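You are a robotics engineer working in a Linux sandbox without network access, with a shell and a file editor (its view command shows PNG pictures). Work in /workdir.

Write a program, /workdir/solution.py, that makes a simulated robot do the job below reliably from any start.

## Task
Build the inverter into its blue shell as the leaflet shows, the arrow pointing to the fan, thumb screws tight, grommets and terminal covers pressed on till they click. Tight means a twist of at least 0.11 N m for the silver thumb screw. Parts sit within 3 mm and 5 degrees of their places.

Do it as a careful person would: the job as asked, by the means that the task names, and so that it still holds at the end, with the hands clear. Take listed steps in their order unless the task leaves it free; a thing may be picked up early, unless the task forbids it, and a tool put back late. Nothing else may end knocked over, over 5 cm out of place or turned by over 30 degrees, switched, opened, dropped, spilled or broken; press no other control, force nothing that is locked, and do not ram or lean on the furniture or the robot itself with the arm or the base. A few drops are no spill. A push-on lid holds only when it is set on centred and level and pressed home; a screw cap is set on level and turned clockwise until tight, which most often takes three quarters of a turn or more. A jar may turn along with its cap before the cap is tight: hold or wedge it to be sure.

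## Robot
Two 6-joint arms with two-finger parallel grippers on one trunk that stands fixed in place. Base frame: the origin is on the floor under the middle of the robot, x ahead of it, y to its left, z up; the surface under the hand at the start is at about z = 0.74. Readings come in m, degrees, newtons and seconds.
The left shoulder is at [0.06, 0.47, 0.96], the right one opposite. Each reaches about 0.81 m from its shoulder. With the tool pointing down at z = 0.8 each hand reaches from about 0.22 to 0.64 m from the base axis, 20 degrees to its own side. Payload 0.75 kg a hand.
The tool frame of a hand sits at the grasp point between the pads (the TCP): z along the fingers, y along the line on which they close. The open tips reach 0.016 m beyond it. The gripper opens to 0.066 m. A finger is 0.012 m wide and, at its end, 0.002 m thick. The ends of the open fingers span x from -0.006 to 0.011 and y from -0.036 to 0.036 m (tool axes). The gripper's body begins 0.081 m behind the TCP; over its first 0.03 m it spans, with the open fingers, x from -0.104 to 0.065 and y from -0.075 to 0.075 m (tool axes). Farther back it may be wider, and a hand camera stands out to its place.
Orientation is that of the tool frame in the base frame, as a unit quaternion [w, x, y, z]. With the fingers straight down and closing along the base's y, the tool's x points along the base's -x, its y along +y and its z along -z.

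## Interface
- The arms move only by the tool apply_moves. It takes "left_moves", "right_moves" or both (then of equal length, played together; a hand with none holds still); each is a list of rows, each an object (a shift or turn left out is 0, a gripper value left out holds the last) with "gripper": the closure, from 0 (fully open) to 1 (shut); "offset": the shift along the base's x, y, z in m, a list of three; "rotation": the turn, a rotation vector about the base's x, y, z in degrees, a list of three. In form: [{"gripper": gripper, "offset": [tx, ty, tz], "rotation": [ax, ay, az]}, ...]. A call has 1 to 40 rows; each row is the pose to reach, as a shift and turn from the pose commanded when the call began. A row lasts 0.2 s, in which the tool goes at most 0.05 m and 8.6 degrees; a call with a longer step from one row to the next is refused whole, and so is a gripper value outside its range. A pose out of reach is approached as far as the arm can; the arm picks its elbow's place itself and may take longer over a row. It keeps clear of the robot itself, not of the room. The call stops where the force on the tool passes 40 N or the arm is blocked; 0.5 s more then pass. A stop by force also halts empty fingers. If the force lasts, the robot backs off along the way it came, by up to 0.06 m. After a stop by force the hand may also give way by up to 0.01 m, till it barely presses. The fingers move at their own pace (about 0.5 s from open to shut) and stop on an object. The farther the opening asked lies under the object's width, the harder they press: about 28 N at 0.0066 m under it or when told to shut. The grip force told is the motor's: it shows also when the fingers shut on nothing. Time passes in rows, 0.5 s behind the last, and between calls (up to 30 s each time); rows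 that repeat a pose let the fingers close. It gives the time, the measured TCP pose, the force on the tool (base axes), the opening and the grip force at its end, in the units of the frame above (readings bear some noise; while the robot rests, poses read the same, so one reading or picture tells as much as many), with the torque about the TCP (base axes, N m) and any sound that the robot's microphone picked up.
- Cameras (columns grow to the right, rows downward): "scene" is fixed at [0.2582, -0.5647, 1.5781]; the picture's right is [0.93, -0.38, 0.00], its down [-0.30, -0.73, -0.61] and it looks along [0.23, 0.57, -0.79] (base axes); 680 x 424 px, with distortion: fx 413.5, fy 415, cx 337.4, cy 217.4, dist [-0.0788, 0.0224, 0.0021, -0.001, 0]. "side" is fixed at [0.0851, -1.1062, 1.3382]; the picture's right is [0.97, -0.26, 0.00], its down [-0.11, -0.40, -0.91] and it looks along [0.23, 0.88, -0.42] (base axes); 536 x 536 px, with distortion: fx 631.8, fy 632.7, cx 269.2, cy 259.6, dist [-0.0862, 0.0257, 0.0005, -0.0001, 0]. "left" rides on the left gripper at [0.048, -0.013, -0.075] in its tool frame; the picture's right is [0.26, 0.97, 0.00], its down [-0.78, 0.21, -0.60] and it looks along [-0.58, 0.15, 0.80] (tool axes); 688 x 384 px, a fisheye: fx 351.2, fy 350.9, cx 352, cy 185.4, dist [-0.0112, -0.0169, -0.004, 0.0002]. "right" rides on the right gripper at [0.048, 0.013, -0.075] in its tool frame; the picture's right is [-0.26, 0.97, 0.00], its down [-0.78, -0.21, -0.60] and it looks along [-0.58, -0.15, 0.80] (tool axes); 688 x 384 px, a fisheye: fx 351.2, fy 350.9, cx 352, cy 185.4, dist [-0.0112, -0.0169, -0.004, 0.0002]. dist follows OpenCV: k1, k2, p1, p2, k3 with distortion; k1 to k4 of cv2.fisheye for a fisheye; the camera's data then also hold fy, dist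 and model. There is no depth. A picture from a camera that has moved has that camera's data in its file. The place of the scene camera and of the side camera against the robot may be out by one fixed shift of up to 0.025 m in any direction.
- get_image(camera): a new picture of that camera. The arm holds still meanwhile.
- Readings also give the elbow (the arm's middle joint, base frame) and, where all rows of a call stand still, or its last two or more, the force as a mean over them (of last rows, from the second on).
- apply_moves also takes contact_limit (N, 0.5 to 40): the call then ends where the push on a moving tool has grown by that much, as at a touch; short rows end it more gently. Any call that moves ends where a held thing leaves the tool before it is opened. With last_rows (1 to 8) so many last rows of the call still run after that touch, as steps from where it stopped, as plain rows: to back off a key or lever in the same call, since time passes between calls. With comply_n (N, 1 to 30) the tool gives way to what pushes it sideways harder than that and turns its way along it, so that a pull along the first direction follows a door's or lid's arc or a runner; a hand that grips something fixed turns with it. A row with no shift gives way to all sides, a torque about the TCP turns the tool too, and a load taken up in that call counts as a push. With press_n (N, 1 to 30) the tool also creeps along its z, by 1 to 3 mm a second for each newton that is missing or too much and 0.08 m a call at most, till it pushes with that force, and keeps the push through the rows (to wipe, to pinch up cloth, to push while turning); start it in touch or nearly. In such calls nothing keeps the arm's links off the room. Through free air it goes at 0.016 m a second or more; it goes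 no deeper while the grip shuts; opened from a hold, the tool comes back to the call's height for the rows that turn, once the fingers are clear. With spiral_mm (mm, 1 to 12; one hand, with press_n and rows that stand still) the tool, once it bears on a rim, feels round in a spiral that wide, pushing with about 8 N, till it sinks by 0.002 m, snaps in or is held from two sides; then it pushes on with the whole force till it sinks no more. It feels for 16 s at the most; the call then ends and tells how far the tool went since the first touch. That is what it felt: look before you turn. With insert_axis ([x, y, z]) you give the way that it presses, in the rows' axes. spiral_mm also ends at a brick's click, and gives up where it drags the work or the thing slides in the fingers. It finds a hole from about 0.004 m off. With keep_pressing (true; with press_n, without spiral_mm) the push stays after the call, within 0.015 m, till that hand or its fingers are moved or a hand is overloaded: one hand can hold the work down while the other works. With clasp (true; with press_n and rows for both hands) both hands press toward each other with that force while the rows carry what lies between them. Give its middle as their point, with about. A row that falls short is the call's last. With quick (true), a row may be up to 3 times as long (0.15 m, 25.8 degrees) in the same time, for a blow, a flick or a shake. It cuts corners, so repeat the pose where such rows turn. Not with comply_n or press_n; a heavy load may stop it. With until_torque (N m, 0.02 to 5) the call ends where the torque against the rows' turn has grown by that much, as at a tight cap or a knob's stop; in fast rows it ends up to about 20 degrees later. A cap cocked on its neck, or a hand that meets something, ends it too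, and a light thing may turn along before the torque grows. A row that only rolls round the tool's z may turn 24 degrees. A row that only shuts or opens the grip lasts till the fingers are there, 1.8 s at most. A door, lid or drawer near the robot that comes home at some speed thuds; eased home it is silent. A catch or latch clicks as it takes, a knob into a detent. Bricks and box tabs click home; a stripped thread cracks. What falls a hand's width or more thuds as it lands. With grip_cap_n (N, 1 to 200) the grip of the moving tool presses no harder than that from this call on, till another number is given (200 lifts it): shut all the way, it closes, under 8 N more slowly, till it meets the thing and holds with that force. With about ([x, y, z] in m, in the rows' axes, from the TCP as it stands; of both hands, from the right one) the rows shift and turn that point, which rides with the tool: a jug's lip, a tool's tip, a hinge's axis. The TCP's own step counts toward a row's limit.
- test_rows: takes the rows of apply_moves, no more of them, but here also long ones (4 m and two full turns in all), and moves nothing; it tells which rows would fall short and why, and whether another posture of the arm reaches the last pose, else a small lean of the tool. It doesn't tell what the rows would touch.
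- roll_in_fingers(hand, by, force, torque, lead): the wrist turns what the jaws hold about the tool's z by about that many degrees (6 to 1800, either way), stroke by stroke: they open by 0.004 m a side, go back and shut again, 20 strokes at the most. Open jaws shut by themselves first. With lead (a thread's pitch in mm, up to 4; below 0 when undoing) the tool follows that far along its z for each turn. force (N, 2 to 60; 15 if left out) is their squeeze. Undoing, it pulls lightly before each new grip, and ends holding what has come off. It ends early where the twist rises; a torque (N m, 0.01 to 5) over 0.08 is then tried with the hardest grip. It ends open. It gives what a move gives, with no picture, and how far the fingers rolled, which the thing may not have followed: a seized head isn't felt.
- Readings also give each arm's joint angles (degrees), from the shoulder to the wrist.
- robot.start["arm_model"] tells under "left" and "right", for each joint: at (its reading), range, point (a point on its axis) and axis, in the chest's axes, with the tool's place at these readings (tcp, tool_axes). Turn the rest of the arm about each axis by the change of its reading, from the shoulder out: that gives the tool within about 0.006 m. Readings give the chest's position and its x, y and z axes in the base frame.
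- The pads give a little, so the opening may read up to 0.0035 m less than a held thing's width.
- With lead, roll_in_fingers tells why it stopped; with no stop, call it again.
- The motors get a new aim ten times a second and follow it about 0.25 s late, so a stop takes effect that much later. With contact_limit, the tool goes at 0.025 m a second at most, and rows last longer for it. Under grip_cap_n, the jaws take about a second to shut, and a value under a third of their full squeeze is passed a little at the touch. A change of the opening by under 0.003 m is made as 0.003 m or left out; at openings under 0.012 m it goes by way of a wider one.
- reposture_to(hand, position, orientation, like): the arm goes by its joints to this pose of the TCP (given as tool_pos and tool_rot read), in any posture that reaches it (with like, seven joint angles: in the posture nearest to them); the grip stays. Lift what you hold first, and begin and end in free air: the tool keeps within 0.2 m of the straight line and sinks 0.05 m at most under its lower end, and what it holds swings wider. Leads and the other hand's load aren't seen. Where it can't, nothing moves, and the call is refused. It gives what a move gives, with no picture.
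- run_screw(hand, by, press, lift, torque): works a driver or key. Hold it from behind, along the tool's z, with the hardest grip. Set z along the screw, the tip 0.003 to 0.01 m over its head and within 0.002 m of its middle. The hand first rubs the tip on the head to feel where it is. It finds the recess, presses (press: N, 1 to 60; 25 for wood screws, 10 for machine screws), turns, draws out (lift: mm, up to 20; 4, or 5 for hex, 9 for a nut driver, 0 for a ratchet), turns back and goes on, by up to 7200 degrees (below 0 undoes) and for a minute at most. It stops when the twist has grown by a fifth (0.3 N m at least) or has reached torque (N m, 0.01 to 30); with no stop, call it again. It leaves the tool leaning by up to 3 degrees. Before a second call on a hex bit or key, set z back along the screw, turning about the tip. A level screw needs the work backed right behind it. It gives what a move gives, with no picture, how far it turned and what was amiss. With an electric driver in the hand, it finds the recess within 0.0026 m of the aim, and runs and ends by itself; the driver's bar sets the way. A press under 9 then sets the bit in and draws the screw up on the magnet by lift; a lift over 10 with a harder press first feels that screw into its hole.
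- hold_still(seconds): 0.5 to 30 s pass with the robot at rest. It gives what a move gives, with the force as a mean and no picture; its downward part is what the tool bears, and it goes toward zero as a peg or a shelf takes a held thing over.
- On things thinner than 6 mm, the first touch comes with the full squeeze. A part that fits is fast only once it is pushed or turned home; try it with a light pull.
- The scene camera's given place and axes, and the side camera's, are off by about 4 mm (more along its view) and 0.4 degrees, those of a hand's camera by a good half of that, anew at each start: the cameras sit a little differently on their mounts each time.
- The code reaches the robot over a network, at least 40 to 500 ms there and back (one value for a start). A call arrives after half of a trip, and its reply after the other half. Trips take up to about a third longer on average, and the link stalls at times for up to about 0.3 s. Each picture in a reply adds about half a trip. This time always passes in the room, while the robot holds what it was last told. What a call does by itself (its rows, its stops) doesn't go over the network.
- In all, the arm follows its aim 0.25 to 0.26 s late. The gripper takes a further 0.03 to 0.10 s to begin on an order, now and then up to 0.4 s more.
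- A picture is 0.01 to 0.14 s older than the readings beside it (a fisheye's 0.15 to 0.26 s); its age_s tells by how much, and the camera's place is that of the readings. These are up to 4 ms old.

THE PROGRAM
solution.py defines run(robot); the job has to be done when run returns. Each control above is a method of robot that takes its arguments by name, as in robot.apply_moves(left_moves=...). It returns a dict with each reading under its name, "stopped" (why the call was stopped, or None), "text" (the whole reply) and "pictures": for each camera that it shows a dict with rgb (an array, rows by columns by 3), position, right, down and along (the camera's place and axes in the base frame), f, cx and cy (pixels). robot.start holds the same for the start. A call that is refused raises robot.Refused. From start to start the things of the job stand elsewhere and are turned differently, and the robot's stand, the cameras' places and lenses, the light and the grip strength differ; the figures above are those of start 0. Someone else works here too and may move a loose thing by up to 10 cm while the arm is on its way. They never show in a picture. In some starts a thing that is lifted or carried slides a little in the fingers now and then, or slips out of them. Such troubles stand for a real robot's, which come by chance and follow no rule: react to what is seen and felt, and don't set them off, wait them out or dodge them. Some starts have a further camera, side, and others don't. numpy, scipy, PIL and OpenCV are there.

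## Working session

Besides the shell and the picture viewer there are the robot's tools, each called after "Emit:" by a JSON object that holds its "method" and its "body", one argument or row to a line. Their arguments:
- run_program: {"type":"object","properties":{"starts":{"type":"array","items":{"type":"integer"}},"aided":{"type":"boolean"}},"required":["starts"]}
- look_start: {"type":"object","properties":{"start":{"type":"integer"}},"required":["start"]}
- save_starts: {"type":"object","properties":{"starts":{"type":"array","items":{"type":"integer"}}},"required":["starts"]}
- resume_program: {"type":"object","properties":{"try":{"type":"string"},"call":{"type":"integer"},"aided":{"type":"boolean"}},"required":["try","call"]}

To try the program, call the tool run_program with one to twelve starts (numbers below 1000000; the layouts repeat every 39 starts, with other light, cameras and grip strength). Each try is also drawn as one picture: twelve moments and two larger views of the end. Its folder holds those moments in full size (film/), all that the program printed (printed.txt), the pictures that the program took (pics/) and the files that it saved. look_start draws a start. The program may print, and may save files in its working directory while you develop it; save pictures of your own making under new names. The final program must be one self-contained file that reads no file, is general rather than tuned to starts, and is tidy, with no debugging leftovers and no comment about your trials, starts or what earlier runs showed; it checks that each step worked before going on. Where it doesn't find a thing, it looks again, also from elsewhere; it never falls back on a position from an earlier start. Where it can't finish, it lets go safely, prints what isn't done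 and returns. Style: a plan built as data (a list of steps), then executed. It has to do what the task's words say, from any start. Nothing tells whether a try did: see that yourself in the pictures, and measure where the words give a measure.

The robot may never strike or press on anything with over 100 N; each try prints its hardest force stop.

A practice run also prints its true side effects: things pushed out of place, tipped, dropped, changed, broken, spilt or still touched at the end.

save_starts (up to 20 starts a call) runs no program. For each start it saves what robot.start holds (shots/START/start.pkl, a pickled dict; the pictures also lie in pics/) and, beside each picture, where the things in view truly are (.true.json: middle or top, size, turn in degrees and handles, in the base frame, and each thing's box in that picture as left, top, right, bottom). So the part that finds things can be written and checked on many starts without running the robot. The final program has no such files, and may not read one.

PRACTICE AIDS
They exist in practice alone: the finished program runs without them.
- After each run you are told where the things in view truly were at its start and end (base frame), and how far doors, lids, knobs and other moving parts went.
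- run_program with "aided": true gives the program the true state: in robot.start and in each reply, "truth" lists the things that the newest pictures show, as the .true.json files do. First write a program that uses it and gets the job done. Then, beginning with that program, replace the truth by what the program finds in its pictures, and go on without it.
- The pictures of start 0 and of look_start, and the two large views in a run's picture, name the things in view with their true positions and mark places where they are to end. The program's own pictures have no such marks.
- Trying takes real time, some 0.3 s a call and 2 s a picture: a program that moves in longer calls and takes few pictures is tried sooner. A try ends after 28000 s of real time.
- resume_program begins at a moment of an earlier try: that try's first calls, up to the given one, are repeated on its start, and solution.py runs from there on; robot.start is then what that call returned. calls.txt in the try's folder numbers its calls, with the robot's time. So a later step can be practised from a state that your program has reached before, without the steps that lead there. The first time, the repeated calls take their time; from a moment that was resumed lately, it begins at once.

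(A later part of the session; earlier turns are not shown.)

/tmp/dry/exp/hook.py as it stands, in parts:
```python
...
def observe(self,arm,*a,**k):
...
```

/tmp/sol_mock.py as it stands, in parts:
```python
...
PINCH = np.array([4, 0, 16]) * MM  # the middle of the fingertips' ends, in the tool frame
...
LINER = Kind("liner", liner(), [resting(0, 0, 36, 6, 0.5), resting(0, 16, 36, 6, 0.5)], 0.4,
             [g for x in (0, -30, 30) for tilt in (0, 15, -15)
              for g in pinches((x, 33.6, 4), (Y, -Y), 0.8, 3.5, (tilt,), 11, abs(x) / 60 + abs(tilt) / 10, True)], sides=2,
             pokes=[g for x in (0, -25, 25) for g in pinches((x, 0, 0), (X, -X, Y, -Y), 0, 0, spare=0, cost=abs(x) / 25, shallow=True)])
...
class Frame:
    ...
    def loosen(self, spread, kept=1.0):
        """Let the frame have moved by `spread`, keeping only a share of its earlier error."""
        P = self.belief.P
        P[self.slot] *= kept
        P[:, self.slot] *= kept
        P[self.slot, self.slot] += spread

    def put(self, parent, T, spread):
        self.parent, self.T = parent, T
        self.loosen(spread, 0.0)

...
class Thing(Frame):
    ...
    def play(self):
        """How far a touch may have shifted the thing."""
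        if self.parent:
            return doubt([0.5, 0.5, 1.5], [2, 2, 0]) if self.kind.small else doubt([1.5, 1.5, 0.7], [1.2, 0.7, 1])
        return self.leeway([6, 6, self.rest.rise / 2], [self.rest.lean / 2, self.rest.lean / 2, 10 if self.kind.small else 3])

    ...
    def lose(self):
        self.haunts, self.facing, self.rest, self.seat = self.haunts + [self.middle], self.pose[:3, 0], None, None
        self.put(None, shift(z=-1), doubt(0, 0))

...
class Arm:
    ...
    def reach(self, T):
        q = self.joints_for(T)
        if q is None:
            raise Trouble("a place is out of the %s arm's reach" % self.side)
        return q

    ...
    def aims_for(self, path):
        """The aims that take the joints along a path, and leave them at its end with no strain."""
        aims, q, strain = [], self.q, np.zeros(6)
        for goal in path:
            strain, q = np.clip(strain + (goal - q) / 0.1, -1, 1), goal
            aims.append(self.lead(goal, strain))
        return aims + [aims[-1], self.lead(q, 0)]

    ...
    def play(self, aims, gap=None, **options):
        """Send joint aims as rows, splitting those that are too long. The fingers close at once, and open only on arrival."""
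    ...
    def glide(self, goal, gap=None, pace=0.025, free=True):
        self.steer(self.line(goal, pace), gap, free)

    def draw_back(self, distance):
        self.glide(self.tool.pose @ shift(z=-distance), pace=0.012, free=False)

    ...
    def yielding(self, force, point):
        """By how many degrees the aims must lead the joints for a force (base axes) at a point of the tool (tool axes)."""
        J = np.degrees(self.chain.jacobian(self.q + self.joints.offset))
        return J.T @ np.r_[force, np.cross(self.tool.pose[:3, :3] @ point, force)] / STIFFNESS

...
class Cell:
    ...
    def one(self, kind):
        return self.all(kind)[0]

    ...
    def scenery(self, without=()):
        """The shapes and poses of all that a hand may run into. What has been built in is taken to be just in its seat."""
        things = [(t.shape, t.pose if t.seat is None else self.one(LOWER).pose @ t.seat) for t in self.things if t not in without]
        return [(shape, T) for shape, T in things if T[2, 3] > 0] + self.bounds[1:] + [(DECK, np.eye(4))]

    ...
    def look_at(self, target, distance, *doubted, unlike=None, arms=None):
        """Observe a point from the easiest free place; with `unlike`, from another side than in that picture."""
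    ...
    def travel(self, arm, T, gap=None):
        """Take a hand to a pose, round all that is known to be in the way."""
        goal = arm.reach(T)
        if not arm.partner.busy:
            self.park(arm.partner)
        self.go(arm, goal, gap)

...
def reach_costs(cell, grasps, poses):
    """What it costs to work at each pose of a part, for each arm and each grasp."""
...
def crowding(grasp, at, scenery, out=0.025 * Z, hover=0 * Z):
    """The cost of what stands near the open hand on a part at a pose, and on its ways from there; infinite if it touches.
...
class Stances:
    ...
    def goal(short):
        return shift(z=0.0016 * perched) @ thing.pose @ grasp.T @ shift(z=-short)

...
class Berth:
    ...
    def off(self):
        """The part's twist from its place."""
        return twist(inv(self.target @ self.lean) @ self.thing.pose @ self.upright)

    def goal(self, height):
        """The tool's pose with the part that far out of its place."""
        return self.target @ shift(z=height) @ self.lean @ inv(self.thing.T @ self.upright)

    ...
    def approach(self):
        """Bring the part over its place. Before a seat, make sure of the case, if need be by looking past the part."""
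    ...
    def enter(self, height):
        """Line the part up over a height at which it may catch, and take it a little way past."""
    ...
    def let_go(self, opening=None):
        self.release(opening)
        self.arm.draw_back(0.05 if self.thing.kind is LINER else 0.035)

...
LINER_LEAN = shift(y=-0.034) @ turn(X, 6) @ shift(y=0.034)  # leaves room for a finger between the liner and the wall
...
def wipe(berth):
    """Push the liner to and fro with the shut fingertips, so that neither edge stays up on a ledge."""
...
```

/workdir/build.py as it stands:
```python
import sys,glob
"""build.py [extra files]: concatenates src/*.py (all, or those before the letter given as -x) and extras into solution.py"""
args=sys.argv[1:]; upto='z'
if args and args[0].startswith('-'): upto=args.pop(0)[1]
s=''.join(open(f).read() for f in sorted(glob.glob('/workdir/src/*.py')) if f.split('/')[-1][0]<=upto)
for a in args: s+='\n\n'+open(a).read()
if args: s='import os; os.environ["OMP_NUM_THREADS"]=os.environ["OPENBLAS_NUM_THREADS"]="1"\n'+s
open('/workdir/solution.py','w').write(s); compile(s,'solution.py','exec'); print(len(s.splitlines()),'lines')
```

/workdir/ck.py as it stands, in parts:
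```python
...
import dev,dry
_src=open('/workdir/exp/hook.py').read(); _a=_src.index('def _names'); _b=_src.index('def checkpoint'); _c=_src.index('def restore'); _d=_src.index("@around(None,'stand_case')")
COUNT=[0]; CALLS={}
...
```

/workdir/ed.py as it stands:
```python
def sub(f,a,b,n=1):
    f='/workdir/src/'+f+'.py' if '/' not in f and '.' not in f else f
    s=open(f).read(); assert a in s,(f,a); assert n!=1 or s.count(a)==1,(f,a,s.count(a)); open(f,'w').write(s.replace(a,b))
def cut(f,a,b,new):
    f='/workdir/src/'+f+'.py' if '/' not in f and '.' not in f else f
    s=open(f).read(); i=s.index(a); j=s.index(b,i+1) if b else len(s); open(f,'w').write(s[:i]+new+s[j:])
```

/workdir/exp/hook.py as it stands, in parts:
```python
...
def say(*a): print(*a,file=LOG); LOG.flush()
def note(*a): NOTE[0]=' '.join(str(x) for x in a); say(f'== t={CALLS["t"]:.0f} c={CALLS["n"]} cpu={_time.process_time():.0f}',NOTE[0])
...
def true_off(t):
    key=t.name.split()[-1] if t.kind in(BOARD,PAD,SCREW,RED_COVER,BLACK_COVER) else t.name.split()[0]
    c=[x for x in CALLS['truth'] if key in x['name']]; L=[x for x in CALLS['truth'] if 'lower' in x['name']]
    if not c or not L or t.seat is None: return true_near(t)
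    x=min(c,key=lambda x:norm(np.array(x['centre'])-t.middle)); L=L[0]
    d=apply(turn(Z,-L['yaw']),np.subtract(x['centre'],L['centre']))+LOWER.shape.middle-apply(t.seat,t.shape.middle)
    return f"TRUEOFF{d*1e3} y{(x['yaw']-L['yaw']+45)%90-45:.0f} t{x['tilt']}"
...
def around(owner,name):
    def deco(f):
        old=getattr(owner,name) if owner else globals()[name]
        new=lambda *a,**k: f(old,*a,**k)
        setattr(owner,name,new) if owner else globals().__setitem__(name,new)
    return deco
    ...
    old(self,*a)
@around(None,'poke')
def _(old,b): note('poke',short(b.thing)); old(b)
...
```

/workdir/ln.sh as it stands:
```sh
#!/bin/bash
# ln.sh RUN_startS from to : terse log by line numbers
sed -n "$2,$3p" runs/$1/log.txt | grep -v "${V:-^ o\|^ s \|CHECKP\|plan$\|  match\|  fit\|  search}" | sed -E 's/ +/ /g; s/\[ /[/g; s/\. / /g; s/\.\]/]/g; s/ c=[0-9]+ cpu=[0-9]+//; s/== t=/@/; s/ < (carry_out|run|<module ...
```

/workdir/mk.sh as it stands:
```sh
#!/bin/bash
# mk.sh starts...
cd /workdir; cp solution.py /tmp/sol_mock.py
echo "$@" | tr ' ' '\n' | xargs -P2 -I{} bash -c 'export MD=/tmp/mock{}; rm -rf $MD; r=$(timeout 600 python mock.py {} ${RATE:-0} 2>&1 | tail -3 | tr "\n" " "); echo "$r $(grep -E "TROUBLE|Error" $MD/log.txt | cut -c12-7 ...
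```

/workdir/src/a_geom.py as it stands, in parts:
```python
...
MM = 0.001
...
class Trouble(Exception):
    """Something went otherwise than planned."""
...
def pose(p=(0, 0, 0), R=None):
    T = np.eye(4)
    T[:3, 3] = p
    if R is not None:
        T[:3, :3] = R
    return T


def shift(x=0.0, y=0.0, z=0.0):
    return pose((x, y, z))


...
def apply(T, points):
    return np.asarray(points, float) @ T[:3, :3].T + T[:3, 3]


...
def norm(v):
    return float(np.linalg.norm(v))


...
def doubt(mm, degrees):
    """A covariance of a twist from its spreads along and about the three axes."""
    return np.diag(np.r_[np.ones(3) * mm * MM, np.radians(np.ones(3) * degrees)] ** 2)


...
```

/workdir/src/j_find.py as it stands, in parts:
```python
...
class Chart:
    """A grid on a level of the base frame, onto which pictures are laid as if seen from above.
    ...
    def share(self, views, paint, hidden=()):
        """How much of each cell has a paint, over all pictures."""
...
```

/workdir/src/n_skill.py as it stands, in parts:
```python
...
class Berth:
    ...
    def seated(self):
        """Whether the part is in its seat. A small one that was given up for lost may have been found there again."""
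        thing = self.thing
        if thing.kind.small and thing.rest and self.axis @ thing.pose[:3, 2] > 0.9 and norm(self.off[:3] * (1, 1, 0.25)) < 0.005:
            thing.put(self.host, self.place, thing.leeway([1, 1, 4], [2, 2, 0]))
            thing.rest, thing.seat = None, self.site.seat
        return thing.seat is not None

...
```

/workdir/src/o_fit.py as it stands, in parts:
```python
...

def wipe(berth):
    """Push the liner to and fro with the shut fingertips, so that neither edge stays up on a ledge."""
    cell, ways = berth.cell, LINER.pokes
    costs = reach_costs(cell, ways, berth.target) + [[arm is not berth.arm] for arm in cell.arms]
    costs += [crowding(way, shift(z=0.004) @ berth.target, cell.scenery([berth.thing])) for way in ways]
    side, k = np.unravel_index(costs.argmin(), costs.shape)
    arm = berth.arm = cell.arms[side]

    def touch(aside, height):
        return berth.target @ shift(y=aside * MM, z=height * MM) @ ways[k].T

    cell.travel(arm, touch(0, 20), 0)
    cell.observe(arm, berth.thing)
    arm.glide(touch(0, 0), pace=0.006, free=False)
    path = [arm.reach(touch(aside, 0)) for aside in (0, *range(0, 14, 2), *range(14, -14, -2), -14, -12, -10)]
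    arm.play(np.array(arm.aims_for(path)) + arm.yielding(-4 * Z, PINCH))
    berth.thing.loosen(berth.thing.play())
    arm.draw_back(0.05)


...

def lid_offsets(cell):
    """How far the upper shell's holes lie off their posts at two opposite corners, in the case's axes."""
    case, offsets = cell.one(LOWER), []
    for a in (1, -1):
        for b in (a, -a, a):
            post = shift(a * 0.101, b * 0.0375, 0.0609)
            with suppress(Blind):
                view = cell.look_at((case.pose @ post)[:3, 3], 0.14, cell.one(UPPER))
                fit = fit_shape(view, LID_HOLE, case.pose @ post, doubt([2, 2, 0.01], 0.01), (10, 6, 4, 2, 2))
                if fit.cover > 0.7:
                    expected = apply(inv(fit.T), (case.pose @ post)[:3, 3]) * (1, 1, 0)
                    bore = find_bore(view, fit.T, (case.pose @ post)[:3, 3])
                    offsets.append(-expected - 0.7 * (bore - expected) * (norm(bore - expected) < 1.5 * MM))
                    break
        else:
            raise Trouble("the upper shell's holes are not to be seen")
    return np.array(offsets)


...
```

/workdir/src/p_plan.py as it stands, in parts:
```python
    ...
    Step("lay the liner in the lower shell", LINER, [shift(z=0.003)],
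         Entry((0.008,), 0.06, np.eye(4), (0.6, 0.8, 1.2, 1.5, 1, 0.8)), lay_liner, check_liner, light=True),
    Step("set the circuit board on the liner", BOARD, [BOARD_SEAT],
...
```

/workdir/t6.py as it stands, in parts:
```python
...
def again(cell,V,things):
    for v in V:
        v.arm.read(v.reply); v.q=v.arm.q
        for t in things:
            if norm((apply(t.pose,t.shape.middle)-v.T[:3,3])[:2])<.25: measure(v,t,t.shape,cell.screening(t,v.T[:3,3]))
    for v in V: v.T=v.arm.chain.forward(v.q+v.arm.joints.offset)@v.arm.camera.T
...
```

```bash
cd /workdir && rm -f runs/0[0-4]*/o[0-9]*.pkl && df -h /workdir | tail -1 && cat > e2.py <<'EOF'
from ed import sub,cut
cut('o_fit','def wipe(berth):','def lid_offsets','''def wipe(berth, along):
    """Push the liner to and fro with the shut fingertips, along one of its axes."""
    cell, ways = berth.cell, LINER.pokes
    costs = reach_costs(cell, ways, berth.target) + [[arm is not berth.arm] for arm in cell.arms]
    costs += [crowding(way, shift(z=0.004) @ berth.target, cell.scenery([berth.thing])) for way in ways]
    side, k = np.unravel_index(costs.argmin(), costs.shape)
    arm = berth.arm = cell.arms[side]

    def touch(aside, height):
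        return berth.target @ pose((aside * along + height * Z) * MM) @ ways[k].T

    cell.travel(arm, touch(0, 20), 0)
    cell.observe(arm, berth.thing)
    arm.glide(touch(0, 0), pace=0.006, free=False)
    path = [arm.reach(touch(aside, 0)) for aside in (0, *range(0, 14, 2), *range(14, -14, -2), -14, -12, -10)]
    arm.play(np.array(arm.aims_for(path)) + arm.yielding(-4 * Z, PINCH))
    berth.thing.loosen(berth.thing.play())
    arm.draw_back(0.05)


def lay_liner(berth):
    berth.lean = LINER_LEAN
    berth.approach()
    berth.enter(berth.entry.heights[0])
    berth.arm.glide(berth.goal(-0.001), pace=0.003, free=False)
    berth.let_go(5)


def bed_liner(berth):
    """Wipe the liner off the ledges beside it, and off a rib if an end lies on one. Its paint must show on the floor, and only there."""
    cell, liner, case = berth.cell, berth.thing, berth.host

    def pale(xs, ys, z):
        return [Chart(apply(case.pose, np.array([x, y, z]) * MM), MM, MM).share(views, "pale").mean() for x in xs for y in ys]

    for _ in range(3):
        wipe(berth, Y)
        views = [cell.look_at(apply(case.pose, (x, 0, 0)), 0.2, liner) for x in (-0.03, 0.03)]
        floor, ledges = pale((-60, 0, 60), (-12, 12), 4), pale((-60, -20, 20, 60), (-40.5, 40.5), 4.9)
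        if np.median(floor) < 0.5 or max(ledges) > 0.5:
            break
        if max(pale((-86.3, 86.3), (-24, -8, 8, 24), 10.1)) < 0.5:
            liner.put(case, berth.place, doubt(0, 0))
            liner.watched = False
            return
        wipe(berth, X)
    liner.lose()
    raise Trouble("the liner does not lie flat in the shell")


''')
sub('p_plan','lay_liner, check_liner','lay_liner, bed_liner')
sub('n_skill','''        """Whether the part is in its seat. A small one that was given up for lost may have been found there again."""
        thing = self.thing
        if thing.kind.small and thing.rest and self.axis @ thing.pose[:3, 2] > 0.9 and norm(self.off[:3] * (1, 1, 0.25)) < 0.005:
''','''        """Whether the part is in its seat. The liner or a small part that was given up for lost may have been found there again."""
        thing, self.lean = self.thing, np.eye(4)
        slack = (0.005, 0.005, 0.02) if thing.kind.small else (0.02, 0.008, 0.005) if thing.kind is LINER else None
        if slack and thing.rest and self.axis @ thing.pose[:3, 2] > 0.9 and norm(self.off[:3] / slack) < 1:
''')
sub('exp/hook.py','''@around(None,'poke')''','''@around(None,'bed_liner')
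def _(old,b): old(b); say('  result liner',true_off(b.thing))
@around(None,'wipe')
def _(old,b,along): note('wipe',along); old(b,along)
@around(None,'poke')''')
EOF
python e2.py && grep -n "def twist" -A8 src/a_geom.py && grep -n "^X, Y, Z\|^X =" src/a_geom.py; grep -n "def match" -A3 src/j_find.py >/dev/null; grep -n "TROUBLE" runs/060_start297/log.txt runs/060_start331/log.txt runs/060_start309/log.txt | grep -v "torque grew" | cut -c1-200
```

```text
/dev/vda        252G   45G   37G  56% /
69:def twist(T):
70-    """A pose as six numbers: its shift and its rotation vector (radians)."""
71-    return np.r_[T[:3, 3], cv2.Rodrigues(np.ascontiguousarray(T[:3, :3]))[0].ravel()]
72-
73-
74-def untwist(v):
75-    return pose(v[:3], cv2.Rodrigues(np.array(v[3:], float))[0])
76-
77-
18:X, Y, Z = np.eye(3)
runs/060_start297/log.txt:352:   TROUBLE ('the left hand was stopped in row 1 (left hand): the force on the tool passed its limit at 40 N (the readings are from after the stop); the commanded pose is 
runs/060_start297/log.txt:471:   TROUBLE ('the outlet end does not go in',) @ work_in < insert < slide_in < carry_out < run < <module> < _run_code < _run_module_as_main
runs/060_start297/log.txt:489:   TROUBLE ('the outlet end has been moved',) @ observe < look_at < locate_case < carry_out < run
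runs/060_start297/log.txt:564:   TROUBLE ("a place is out of the left arm's reach",) @ reach < rub < rub < sink < work_in < insert < slide_in < carry_out
runs/060_start331/log.txt:271:   TROUBLE ('the left hand was stopped in row 7 (left hand): the force on the tool passed its limit at 41 N (the readings are from after the stop); the commanded pose is 
runs/060_start309/log.txt:704:   TROUBLE ('the thumb screw is nowhere to be seen',) @ put_down < shift_part < fetch < carry_out < run < <module>
```

```bash
cd /workdir && W=150 ./ln.sh 060_start297 338 356; echo ...; W=150 ./ln.sh 060_start297 425 640; echo ....; W=150 ./ln.sh 060_start331 258 275;  echo ....; W=150 ./ln.sh 060_start309 668 725
```

```text
 entered 0.003 [-0.2 -1 1.8 0.3 0.1 -0.4] F [-6.1 7.9 -4.4] gap 43.5
 sunk True [-1.2 -1.7 0.8 -0.4 0.1 -0.4] F [-1.3 3.6 -0.7] gap 43.5
 result board True [-1.1 -0.2 0.4 -0.1 -0.5 0.1] TO[0 0 0.3] y1 t0
STEP circuit board 881
@881 take pad[492 341 744] y88 t0 left tilt 0 w 20 q [18.1 37.2 95.7 -3.8 48.4 -69.3]
 !! 904.1 stopped in row 1 (left hand)
 TROUBLE ('the left hand was stopped in row 1 (left hand)',) @ play < grip < close_in < pick < fetch
 located low[387 41 770] y90 t0 -> low[389 41 770] y91 t0 
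...
 shut 23.5 [0.6 -0.7 0.5 -0.1 -0.1 -0.4] out[512 -1 765] y90 t16 true[507 1 765] y90 t73
 inhand 23.5 [-1.4 -0.3 0.4 -0.5 0.1 0.3]
@1108 bring out to seat [386 151.2 743.2] q [52.7 29.8 105.1 -30.3 37.6 78.7]
 entered 0.0266 [-13 6.3 36.9 1.6 28.4 0.2] F [-9.5 8.5 8.1] gap 23.5
 rub 2 from 35.4 [4.2 0.3 27.3 -0.3 -0.3 -0.7] F [-3.6 -0.2 4.8] gap 23.5
 rub 3.5 from 16.3 [2.7 1.7 16 0 -0.5 -0.5] F [-11.9 8.8 16.5] gap 23.5
 rub 5 from 15.8 [3.2 0.3 14.1 -0.5 -0.4 -0.5] F [-0.5 0 17.5] gap 23.5
 rub 6.5 from 13.8 [2.7 0.1 13.2 -0.3 -0.2 -0.4] F [-7.1 4.4 15.9] gap 23.7
 sunk False [2.8 0.8 13.1 0 -0.4 -0.3] F [-5.3 3.1 9.7] gap 23.7
 entered 0.0266 [1.6 -1.6 17.2 -0.9 -0.9 0.1] F [-2.7 1.3 -2.8] gap 23.7
 rub 2 from 13.2 [0.6 0.2 13.1 0 -0.1 -0.2] F [6.5 -3.7 17.6] gap 23.5
 rub 3.5 from 13.0 [0.9 0.3 12.9 -0.1 -0.3 -0.5] F [0.3 -1.5 16.1] gap 23.5
 rub 5 from 12.6 [0.7 -0.3 12.3 -0.3 -0.1 -0.4] F [-8 5 14.7] gap 23.7
 rub 6.5 from 12.2 [0.3 0.5 11.6 -0.1 0.2 -0.5] F [0.7 -1.2 18.4] gap 23.7
 sunk False [0.4 0.8 11.3 0.4 -0.1 -0.1] F [4.4 -3.5 7.9] gap 23.7
 entered 0.0266 [0.8 -0.4 19.7 1 -0.2 0.5] F [6.1 -4.5 -2.7] gap 23.7
 rub 2 from 11.4 [0.7 -0.3 11.4 -0.1 -0.2 0 ] F [-1.1 0.8 15.7] gap 23.7
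 rub 3.5 from 11.2 [0.6 -0.5 11.1 -0.3 -0.1 -0.1] F [-6.6 4 14.6] gap 23.7
 rub 5 from 10.9 [0.6 -0.6 10.6 -0.3 -0.2 -0.1] F [-5.4 4.8 16 ] gap 23.7
 rub 6.5 from 10.4 [0 -0.3 9.7 -0.2 0.2 -0.4] F [2.3 -3 17.7] gap 23.7
 sunk False [0.2 0.3 9.5 0.2 -0.1 0.1] F [-1.4 -0.2 5.5] gap 23.7
 TROUBLE ('the outlet end does not go in',) @ work_in < insert < slide_in
@1259 put back out [-25.2 -0.3 15.8 -0.1 46.9 0.3]
@1259 bring out to bench [475 200 740.3] q [20.4 39 94.3 41.3 46.1 116.6]
 entered 0.0 [5.8 1.9 9.1 -0.5 -0.7 1.1] F [0.3 -0.5 7.1] gap 23.7
 sunk False [0.8 1.8 9.3 1.1 -0.1 0 ] F [-2.6 3 1.2] gap 23.7
 entered 0.0 [3.7 0.8 7.3 0.1 -0.4 0.2] F [2.7 -2.2 5.5] gap 23.7
 sunk False [2.2 0.7 7.2 0.1 -0.4 0.1] F [1.7 -2.6 2.6] gap 23.7
 entered 0.0 [5.6 2.1 3.2 0 -0.6 1.5] F [2.5 -2.4 4.8] gap 23.7
 sunk True [1.4 0.1 2.7 0.3 -0.1 -0.1] F [-5.8 2.2 2.4] gap 23.7
 result out True [11.7 1.7 0.5 -0.8 -1.8 7.5] true[492 214 779] y-142 t73
 TROUBLE ('the outlet end has been moved',) @ observe < look_at < locate_case
@1310 seek out
@1313 inspect outlet end [518.3 224.3 770.5] 0.0
 -> out[525 235 752] y-140 t90 true[519 238 752] y-140 t0
 sought out[525 235 752] y-140 t90 true[519 238 752] y-140 t0
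@1321 take out[525 235 752] y-140 t90 left tilt 0 w 55 q [28.1 46.8 73.5 -3.1 61.5 -107.5]
 shut 54.3 [-0.1 -2.1 1 -0.8 -0.2 0.5] out[525 235 752] y-140 t90 true[519 238 752] y-140 t0
 inhand 54.3 [-0.8 0.7 0 0 0.5 -0.2]
@1348 bring out to bench [475 200 758.6] q [30.7 43.3 80.4 -3 58.4 5.4]
 entered 0.0 [2.9 -1.1 -1.7 0.1 -0.3 -0.1] F [-1.9 1.3 -2.6] gap 54.3
 sunk True [3 -1.2 -1.8 0.1 -0.3 -0.1] F [-1.9 1.3 -2.6] gap 54.3
 result out True [2.9 -0.1 -1.6 0 -0.2 -0.1] true[485 224 752] y-29 t0
@1367 take out[490 221 752] y-30 t90 left tilt 50 w 53.2 q [16.8 49 77.9 38.6 72.4 -119.4]
 shut 52.0 [-0.3 0.4 0.4 -0.2 0.2 0.1] out[491 221 752] y-30 t90 true[485 224 752] y-29 t0
 inhand 52.0 [0.1 0.3 0 0 0.3 0.1]
@1384 bring out to bench [295 405 740.2] q [-9.9 29.8 126.7 32.6 60.6 25.8]
 entered 0.0 [3.7 0.6 0.6 0.4 0 0.3] F [-3.5 -0.6 0.8] gap 52.0
 sunk True [3.7 0.6 0.6 0.4 0 0.3] F [-3.5 -0.6 0.8] gap 52.0
@1403 seek out
@1406 inspect outlet end [290.1 389.9 770.5] 0.0
 -> out[292 393 765] y150 t17 true[286 395 765] y150 t73
 sought out[292 393 765] y150 t17 true[286 395 765] y150 t73
@1411 take out[292 393 765] y150 t17 left tilt 0 w 24.1 q [34.7 9.8 144.5 -38.4 32.7 40.5]
 shut 23.5 [-0.3 -0.7 0.8 0.2 0 0.3] out[292 393 765] y150 t17 true[286 395 765] y150 t73
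 inhand 23.5 [0.6 0 -0.2 0.1 -0.8 -0.1]
@1426 bring out to seat [389 148.8 742.7] q [45.7 35.7 90.7 -3.9 54.9 51 ]
 entered 0.0266 [-11.4 2.9 42.5 -0.2 21.2 0.5] F [-6.8 4.8 5.5] gap 23.5
 rub 2 from 46.1 [2.3 -1.6 42.6 -0.4 -0.3 -0.1] F [-9.3 7.4 5.2] gap 23.5
 rub 3.5 from 44.8 [3 -2.9 33.6 -0.9 -0.7 -0.1] F [-4.4 2.8 0.6] gap 23.5
 rub 5 from 23.8 [0.9 -3.5 15.1 -0.9 0.1 -0.9] F [-2.7 2 2.6] gap 23.5
 TROUBLE ("a place is out of the left arm's reach",) @ reach < rub < rub < sink < work_in < insert < slide_in
@1466 put back out [-27.4 -0.6 16.2 -1 50.1 -0.3]
@1466 bring out to bench [525 125 740.3] q [20.2 60.5 61.1 55.7 67.7 93.1]
 entered 0.0 [-0.7 3.1 3.3 0.9 0.7 0.1] F [-1.3 0.6 -0.6] gap 23.5
 sunk True [1.1 2.1 1.3 0.8 -0.1 -0.3] F [8.4 -2.5 -3 ] gap 23.5
 result out True [1.2 3 1.2 -0.3 0.2 -0.5] true[537 127 765] y-90 t73
 located low[392 41 769] y89 t0 -> low[392 41 769] y89 t0 true[387 44 769] y89 t0
@1497 retilt 40 -> 20
@1497 take out[542 124 765] y-91 t17 left tilt 40 w 24.1 q [21.7 63.3 49.6 43 74.7 105 ]
 shut 23.7 [-1 0.1 -0.3 -0.2 0.3 -0.1] out[543 124 765] y-91 t17 true[537 127 765] y-90 t73
 inhand 23.7 [0.7 -0.2 1.1 -0.2 -0.2 0.3]
@1514 bring out to bench [525 125 740] q [24.1 49.9 75.4 48 51.3 85.1]
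 entered 0.0 [0.4 2.2 0.9 0.5 0.6 -0.7] F [-5 2.3 0 ] gap 23.7
 sunk True [0.2 2 0.9 0.4 0.6 -0.7] F [-5 2.3 0 ] gap 23.7
 inhand 23.7 [0.4 -0.6 0.7 -1 -0.4 -0.1]
@1532 bring out to seat [393.9 153.1 742.3] q [38.9 45.9 73.8 10 77.1 37.2]
 entered 0.0266 [0.8 -0.9 24.5 -0.5 -0.6 0 ] F [-3.4 2.6 -2.3] gap 23.7
 rub 2 from 1.7 [0 -0.5 1.4 -0.1 -0.1 -0.2] F [5.1 -3 13.2] gap 23.7
 sunk True [0 -0.1 1.4 -0.1 -0.1 0.2] F [-5.6 5.1 -0.3] gap 23.7
 result out True [-0.7 -0.4 0.1 -1 0 0 ] TO[-0.8 -0.2 0.1] y0 t88
STEP outlet end 1568
@1568 review pad
 result pad True [0.1 0.4 0.6 -0.9 -0.1 -0.4] TO[-1.5 -1.2 1.8] y0 t180
@1572 take up[328 -282 761] y99 t0 right tilt 30 w 41.6 q [50.1 29.1 111.5 -26.2 63.3 -31.1]
 shut 41.6 [-0.4 -0.1 -0.4 0 0 0 ] up[328 -282 761] y99 t0 true[324 -280 761] y99 t0
 inhand 41.6 [0.1 -0.1 0.5 -0.3 -0.1 0.1]
@1593 bring up to seat [392 41 769.7] q [51.7 45.2 72.4 26.4 41.6 126.1]
 entered 0.029 [1 0.3 29.8 0.6 -0.2 0.1] F [-4.8 -5.8 -3.8] gap 41.6
 rub 2 from 29.1 [8 -0.6 16.7 -0.4 -1.2 0.2] F [-4.5 -8.6 -2 ] gap 41.6
 rub 3.5 from 7.9 [3.4 -0.7 2.1 -0.1 -0.4 -0.1] F [-3.7 -4.2 3.3] gap 41.6
 sunk True [2.8 -1.1 2.3 -0.9 0.8 0.1] F [-3.7 -4.2 3.3] gap 41.6
....
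 entered 0.0084 [0.4 -0.1 7.6 0.1 0.6 0.2] F [-7 8 -0.7] gap 13.4
 rub 2 from 7.0 [-1 -0.9 4.5 0 0.5 -0.3] F [4.2 -3.3 10.7] gap 13.4
 sunk True [0.2 0.1 4.7 -0.1 0.5 -0.2] F [4.2 -3.3 10.7] gap 13.4
 press 25 6/10:4.6 11/18:4.3 14/15:3.7 18/18:3.4 8/8:3.6 -3/13:4.7 False
 result gro2 True [-0.1 0.1 5 0 -0.5 0 ] TO[0.1 0 5.8] y24 t1
@724 poke gro2
 !! 761.6 stopped in row 7 (left hand)
 TROUBLE ('the left hand was stopped in row 7 (left hand)',) @ play < spy < push < press < poke < press_home
 press 60 5/5:4.9 14/14:4.0 15/16:3.6 22/22:3.2 26/26:2.8 31/31:2.3 1/5:3.3 False
 result gro2 True [-0.3 0.3 4.6 -0.5 -0.9 0 ] TO[0.1 0 3.8] y23 t5
@768 poke gro2
....
@1815 inspect thumb screw [233.9 17.2 747.4] -0.0
 -> scr3 lost true[271 -13 747] y91 t90
@1898 inspect thumb screw [239.6 388.4 747.4] -0.0
 -> scr3 lost true[271 -13 747] y91 t90
 sought scr3 lost true[271 -13 747] y91 t90
 TROUBLE (' is nowhere to be seen',) @ put_down < shift_part < fetch
 located low[401 45 777] y86 t0 -> low[401 45 777] y86 t0 true[404 45 769] y86 t0
@1922 seek scr3
@1928 inspect thumb screw [564 210 747.4] -0.0
 -> scr3[565 210 747] y-74 t90 true[566 212 747] y108 t90
 sought scr3[565 210 747] y-74 t90 true[566 212 747] y108 t90
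@1931 take scr0[267 -13 747] y-89 t90 left tilt -90 w 13.6 q [65.9 47.9 73.2 4.6 58.7 -111 ]
 shut 13.3 [-0.3 0.1 0.3 -0.1 0 0.1] scr0[267 -13 747] y-89 t90 true[271 -13 747] y91 t90
 inhand 13.3 [0 -0.9 -0.2 0 -0.1 0 ]
```

```bash
cd /workdir && ls && python build.py exp/hook.py && wc -l solution.py && timeout 400 ./mk.sh 12 26 2>&1 | tail -30
```

```text
__pycache__
bnd.py
build.py
ck.py
dbg.py
dev.py
dr.sh
dry.py
e1.py
e2.py
ed.py
edg.py
exp
fin.py
lay.py
lg.sh
ln.sh
m.py
mk.sh
mock.py
mont.py
old
pics
prof.py
r1.py
r2.py
r3.py
r4.py
r5.py
r6.py
rs.py
runs
sc.sh
sc1.py
sc2.py
sc3.py
sc4.py
sc5.py
see.py
shots
solution.py
src
st.py
st2.py
start0
t1.py
t10.py
t11.py
t12.py
t13.py
t14.py
t15.py
t16.py
t2.py
t3.py
t4.py
t5.py
t6.py
t7.py
t8.py
t9.py
tab.py
tb.sh
tr.py
truthpose.py
v
vac.py
why.py
zoom.py
3525 lines
3525 solution.py
FAILED liner the liner does not lie flat in the shell mock 26: robot 2596 s, real 110 s   5 ('the left hand was stopped by chance',) @ play < wind < tighten 11 ('the liner does not lie flat in the shell',) @ bed_liner < carr 1 ('the right hand was stopped by chance',) @ play < wind < tighte 
FAILED liner the liner does not lie flat in the shell mock 12: robot 2703 s, real 126 s   6 ('the left hand was stopped by chance',) @ play < wind < tighten 11 ('the liner does not lie flat in the shell',) @ bed_liner < carr 3 ('the right hand was stopped by chance',) @ play < wind < tighte 
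```

```bash
cd /workdir && cat e2.py
```

```text
from ed import sub,cut
cut('o_fit','def wipe(berth):','def lid_offsets','''def wipe(berth, along):
    """Push the liner to and fro with the shut fingertips, along one of its axes."""
    cell, ways = berth.cell, LINER.pokes
    costs = reach_costs(cell, ways, berth.target) + [[arm is not berth.arm] for arm in cell.arms]
    costs += [crowding(way, shift(z=0.004) @ berth.target, cell.scenery([berth.thing])) for way in ways]
    side, k = np.unravel_index(costs.argmin(), costs.shape)
    arm = berth.arm = cell.arms[side]

    def touch(aside, height):
        return berth.target @ pose((aside * along + height * Z) * MM) @ ways[k].T

    cell.travel(arm, touch(0, 20), 0)
    cell.observe(arm, berth.thing)
    arm.glide(touch(0, 0), pace=0.006, free=False)
    path = [arm.reach(touch(aside, 0)) for aside in (0, *range(0, 14, 2), *range(14, -14, -2), -14, -12, -10)]
    arm.play(np.array(arm.aims_for(path)) + arm.yielding(-4 * Z, PINCH))
    berth.thing.loosen(berth.thing.play())
    arm.draw_back(0.05)


def lay_liner(berth):
    berth.lean = LINER_LEAN
    berth.approach()
    berth.enter(berth.entry.heights[0])
    berth.arm.glide(berth.goal(-0.001), pace=0.003, free=False)
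    berth.let_go(5)


def bed_liner(berth):
    """Wipe the liner off the ledges beside it, and off a rib if an end lies on one. Its paint must show on the floor, and only there."""
    cell, liner, case = berth.cell, berth.thing, berth.host

    def pale(xs, ys, z):
        return [Chart(apply(case.pose, np.array([x, y, z]) * MM), MM, MM).share(views, "pale").mean() for x in xs for y in ys]

    for _ in range(3):
        wipe(berth, Y)
        views = [cell.look_at(apply(case.pose, (x, 0, 0)), 0.2, liner) for x in (-0.03, 0.03)]
        floor, ledges = pale((-60, 0, 60), (-12, 12), 4), pale((-60, -20, 20, 60), (-40.5, 40.5), 4.9)
        if np.median(floor) < 0.5 or max(ledges) > 0.5:
            break
        if max(pale((-86.3, 86.3), (-24, -8, 8, 24), 10.1)) < 0.5:
            liner.put(case, berth.place, doubt(0, 0))
            liner.watched = False
            return
        wipe(berth, X)
    liner.lose()
    raise Trouble("the liner does not lie flat in the shell")


''')
sub('p_plan','lay_liner, check_liner','lay_liner, bed_liner')
sub('n_skill','''        """Whether the part is in its seat. A small one that was given up for lost may have been found there again."""
        thing = self.thing
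        if thing.kind.small and thing.rest and self.axis @ thing.pose[:3, 2] > 0.9 and norm(self.off[:3] * (1, 1, 0.25)) < 0.005:
''','''        """Whether the part is in its seat. The liner or a small part that was given up for lost may have been found there again."""
        thing, self.lean = self.thing, np.eye(4)
        slack = (0.005, 0.005, 0.02) if thing.kind.small else (0.02, 0.008, 0.005) if thing.kind is LINER else None
        if slack and thing.rest and self.axis @ thing.pose[:3, 2] > 0.9 and norm(self.off[:3] / slack) < 1:
''')
sub('exp/hook.py','''@around(None,'poke')''','''@around(None,'bed_liner')
def _(old,b): old(b); say('  result liner',true_off(b.thing))
@around(None,'wipe')
def _(old,b,along): note('wipe',along); old(b,along)
@around(None,'poke')''')
```

```bash
cd /workdir && cat mk.sh && cat mock.py
```

```text
#!/bin/bash
# mk.sh starts...
cd /workdir; cp solution.py /tmp/sol_mock.py
echo "$@" | tr ' ' '\n' | xargs -P2 -I{} bash -c 'export MD=/tmp/mock{}; rm -rf $MD; r=$(timeout 600 python mock.py {} ${RATE:-0} 2>&1 | tail -3 | tr "\n" " "); echo "$r $(grep -E "TROUBLE|Error" $MD/log.txt | cut -c12-75 | sort | uniq -c | tr -s " \n" " ")"; rm -f $MD/*.pkl'
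"""mock.py START [fault-rate]: run solution.py on an ideal robot, with no real vision, to catch plain errors"""
import os,sys,pickle,types,time,tempfile
os.environ["OMP_NUM_THREADS"]=os.environ["OPENBLAS_NUM_THREADS"]="1"
sys.path.insert(0,'/workdir'); S=int(sys.argv[1]); RATE=float(sys.argv[2]) if len(sys.argv)>2 else 0
import dry; ref=dry.make(S); D=os.environ.get('MD','/tmp/mock'); os.makedirs(D,exist_ok=True); os.chdir(D)
src=open('/workdir/solution.py').read(); cutat=src.find('import pickle,time as _time'); G={'__name__':'sol'}
exec(compile(src[:cutat] if cutat>0 else src,'solution.py','exec'),G)
import numpy as np
g=types.SimpleNamespace(**G); rng=np.random.default_rng(S); KIND={k.name:k for k in G.values() if isinstance(k,g.Kind)}; ST={}
class Robot:
    class Refused(Exception): pass
    def __init__(s):
        s.start=pickle.load(open(f'/workdir/shots/{S}/start.pkl','rb')); s.t=0; s.ch={k:g.Chain(k) for k in('left','right')}
        s.q={k:np.delete(s.start[k+'_joint angles'],2) for k in s.ch}; s.cmd={k:s.ch[k].forward(s.q[k]) for k in s.ch}; s.gap={k:66. for k in s.ch}; s.turned=0
    def reply(s,text=''):
        r=dict(time=s.t,stopped=None,text=text,pictures=s.start['pictures'])
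        for k,c in s.ch.items():
            T=c.forward(s.q[k]); x,y,z,w=g.Rotation.from_matrix(T[:3,:3]).as_quat()
            r.update({k+'_tool_pos':T[:3,3],k+'_tool_rot':[w,x,y,z],k+'_joint angles':np.insert(s.q[k],2,0),k+'_finger_gap':s.gap[k]/1e3,k+'_contact_force':[0,0,0],k+'_moment':[0,0,.16*(s.turned>900)]})
        return r
    def go(s,k,T):
        a=s.ch[k].inverse(T)
        if np.isnan(a[0]): return 'hand out of reach'
        s.cmd[k]=T; s.q[k]=a+g.lag(s.ch[k],a)[0]+rng.normal(size=6)*.03; return ''
    def apply_moves(s,**kw):
        (key,rows),=[(a,b) for a,b in kw.items() if a.endswith('_moves')]; k=key[:-6]; T0=s.cmd[k]; last=T0; assert 0<len(rows)<=40; q5=s.q[k][5]
        for r in rows:
            T=g.pose(T0[:3,3]+r['offset'],g.untwist(np.r_[0,0,0,np.radians(r['rotation'])])[:3,:3]@T0[:3,:3]); v=g.twist(g.inv(last)@T); last=T
            assert g.norm(v[:3])<=.05 and np.degrees(g.norm(v[3:]))<=(24 if g.norm(v[:5])<1e-3 else 8.6),v
        text=s.go(k,T); s.t+=.2*len(rows)+.8
        if s.gap[k]<15: s.turned+=abs(s.q[k][5]-q5)*(len(rows)<20 and g.norm(T[:3,3]-T0[:3,3])<.001)
        if 'gripper' in rows[-1]: s.gap[k]=66*(1-rows[-1]['gripper']); s.gap[k]=s.gap[k] or ST.get('w',0)
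        f=sys._getframe(); names=[]
        while f: names.append(f.f_code.co_name); f=f.f_back
        if 'stand_screw' in names: s.turned=0
        if 'press' in names and 'poke' in names: text+='heard a click'
        r=s.reply(text)
        if rng.random()<RATE or 'until_torque' in kw and s.turned>900: r['stopped']='stopped by chance'; s.cmd[k]=s.ch[k].forward(s.q[k]-g.lag(s.ch[k],s.q[k])[0])
        return r
    def reposture_to(s,hand,position,orientation,like):
        w,x,y,z=orientation; s.t+=3; return s.reply(s.go(hand,g.pose(position,g.Rotation.from_quat([x,y,z,w]).as_matrix())))
    def roll_in_fingers(s,hand,**k): s.gap[hand]=22; s.t+=4; return s.reply('the twist at the wrist rose to the torque asked for'*(rng.random()<.7))
    def get_image(s,camera): s.t+=.5; return s.reply()
def survey(cell):
    for t in ref.things:
        k=KIND[t.name]; cell.add(k).lie(t.pose,k.rests[[r is t.rest for r in t.kind.rests].index(True)],1,1)
    cell.bounds=ref.bounds
def measure(view,frame,shape,*a,**k):
    if getattr(frame,'seat',None) is not None and frame.name=='thumb screw' and R.turned>900: frame.T[2,3]=frame.seat[2,3]
    return g.Fit(frame.pose,1.,100,None),rng.random()>RATE
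def find(cell,views,kind,*a):
    for t in cell.all(kind):
        if t.lost: t.lie(*ST[t],1,1)
    return True
def close_in(cell,leg,old=G['close_in']):
    ST['w']=(leg.grasp.width or 14)-.8
    if leg.thing.rest: ST[leg.thing]=leg.thing.pose,leg.thing.rest
    old(cell,leg)
def lose(self,old=g.Thing.lose):
    if self.rest and not self.parent: ST[self]=self.pose,self.rest
    old(self)
def yielding(self,force,point,old=g.Arm.yielding): return old(self,force,point)*.05
def touch_down(self): pass
g.Berth.touch_down=touch_down; LID=[1.5,1.5]
G['find_bore']=lambda *a: np.array([LID.pop()*1e-3 if LID else 2e-4,0,0])
G.update(match=lambda *a,**k:None,fit_shape=lambda v,s,T,*a,**k:g.Fit(T,1.,60,None),survey=survey,measure=measure,find=find,close_in=close_in); g.Thing.lose=lose; g.Arm.yielding=yielding
g.Chart.share=lambda self,*a,**k: np.ones(self.points.shape[:2],np.float32)
def take(self,picture):
    v=g.View(picture); v.arm,v.reply,v.q,v.frame,v.T=self,self.reply,self.q,self.camera,self.camera.pose; v.fingers=g.fingers(13); self.view=v; return v
g.Arm.take=take
if cutat>0:
    exec(compile('\n'*src[:cutat].count('\n')+src[cutat:],'solution.py','exec'),G); G['pickle']=types.SimpleNamespace(dump=lambda *a:0,load=pickle.load); G['LIMIT']=1e9
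    if os.environ.get('ALL'): G['SKIP']={}
R=Robot(); t0=time.time(); G['run'](R); print(f'mock {S}: robot {R.t:.0f} s, real {time.time()-t0:.0f} s')
```

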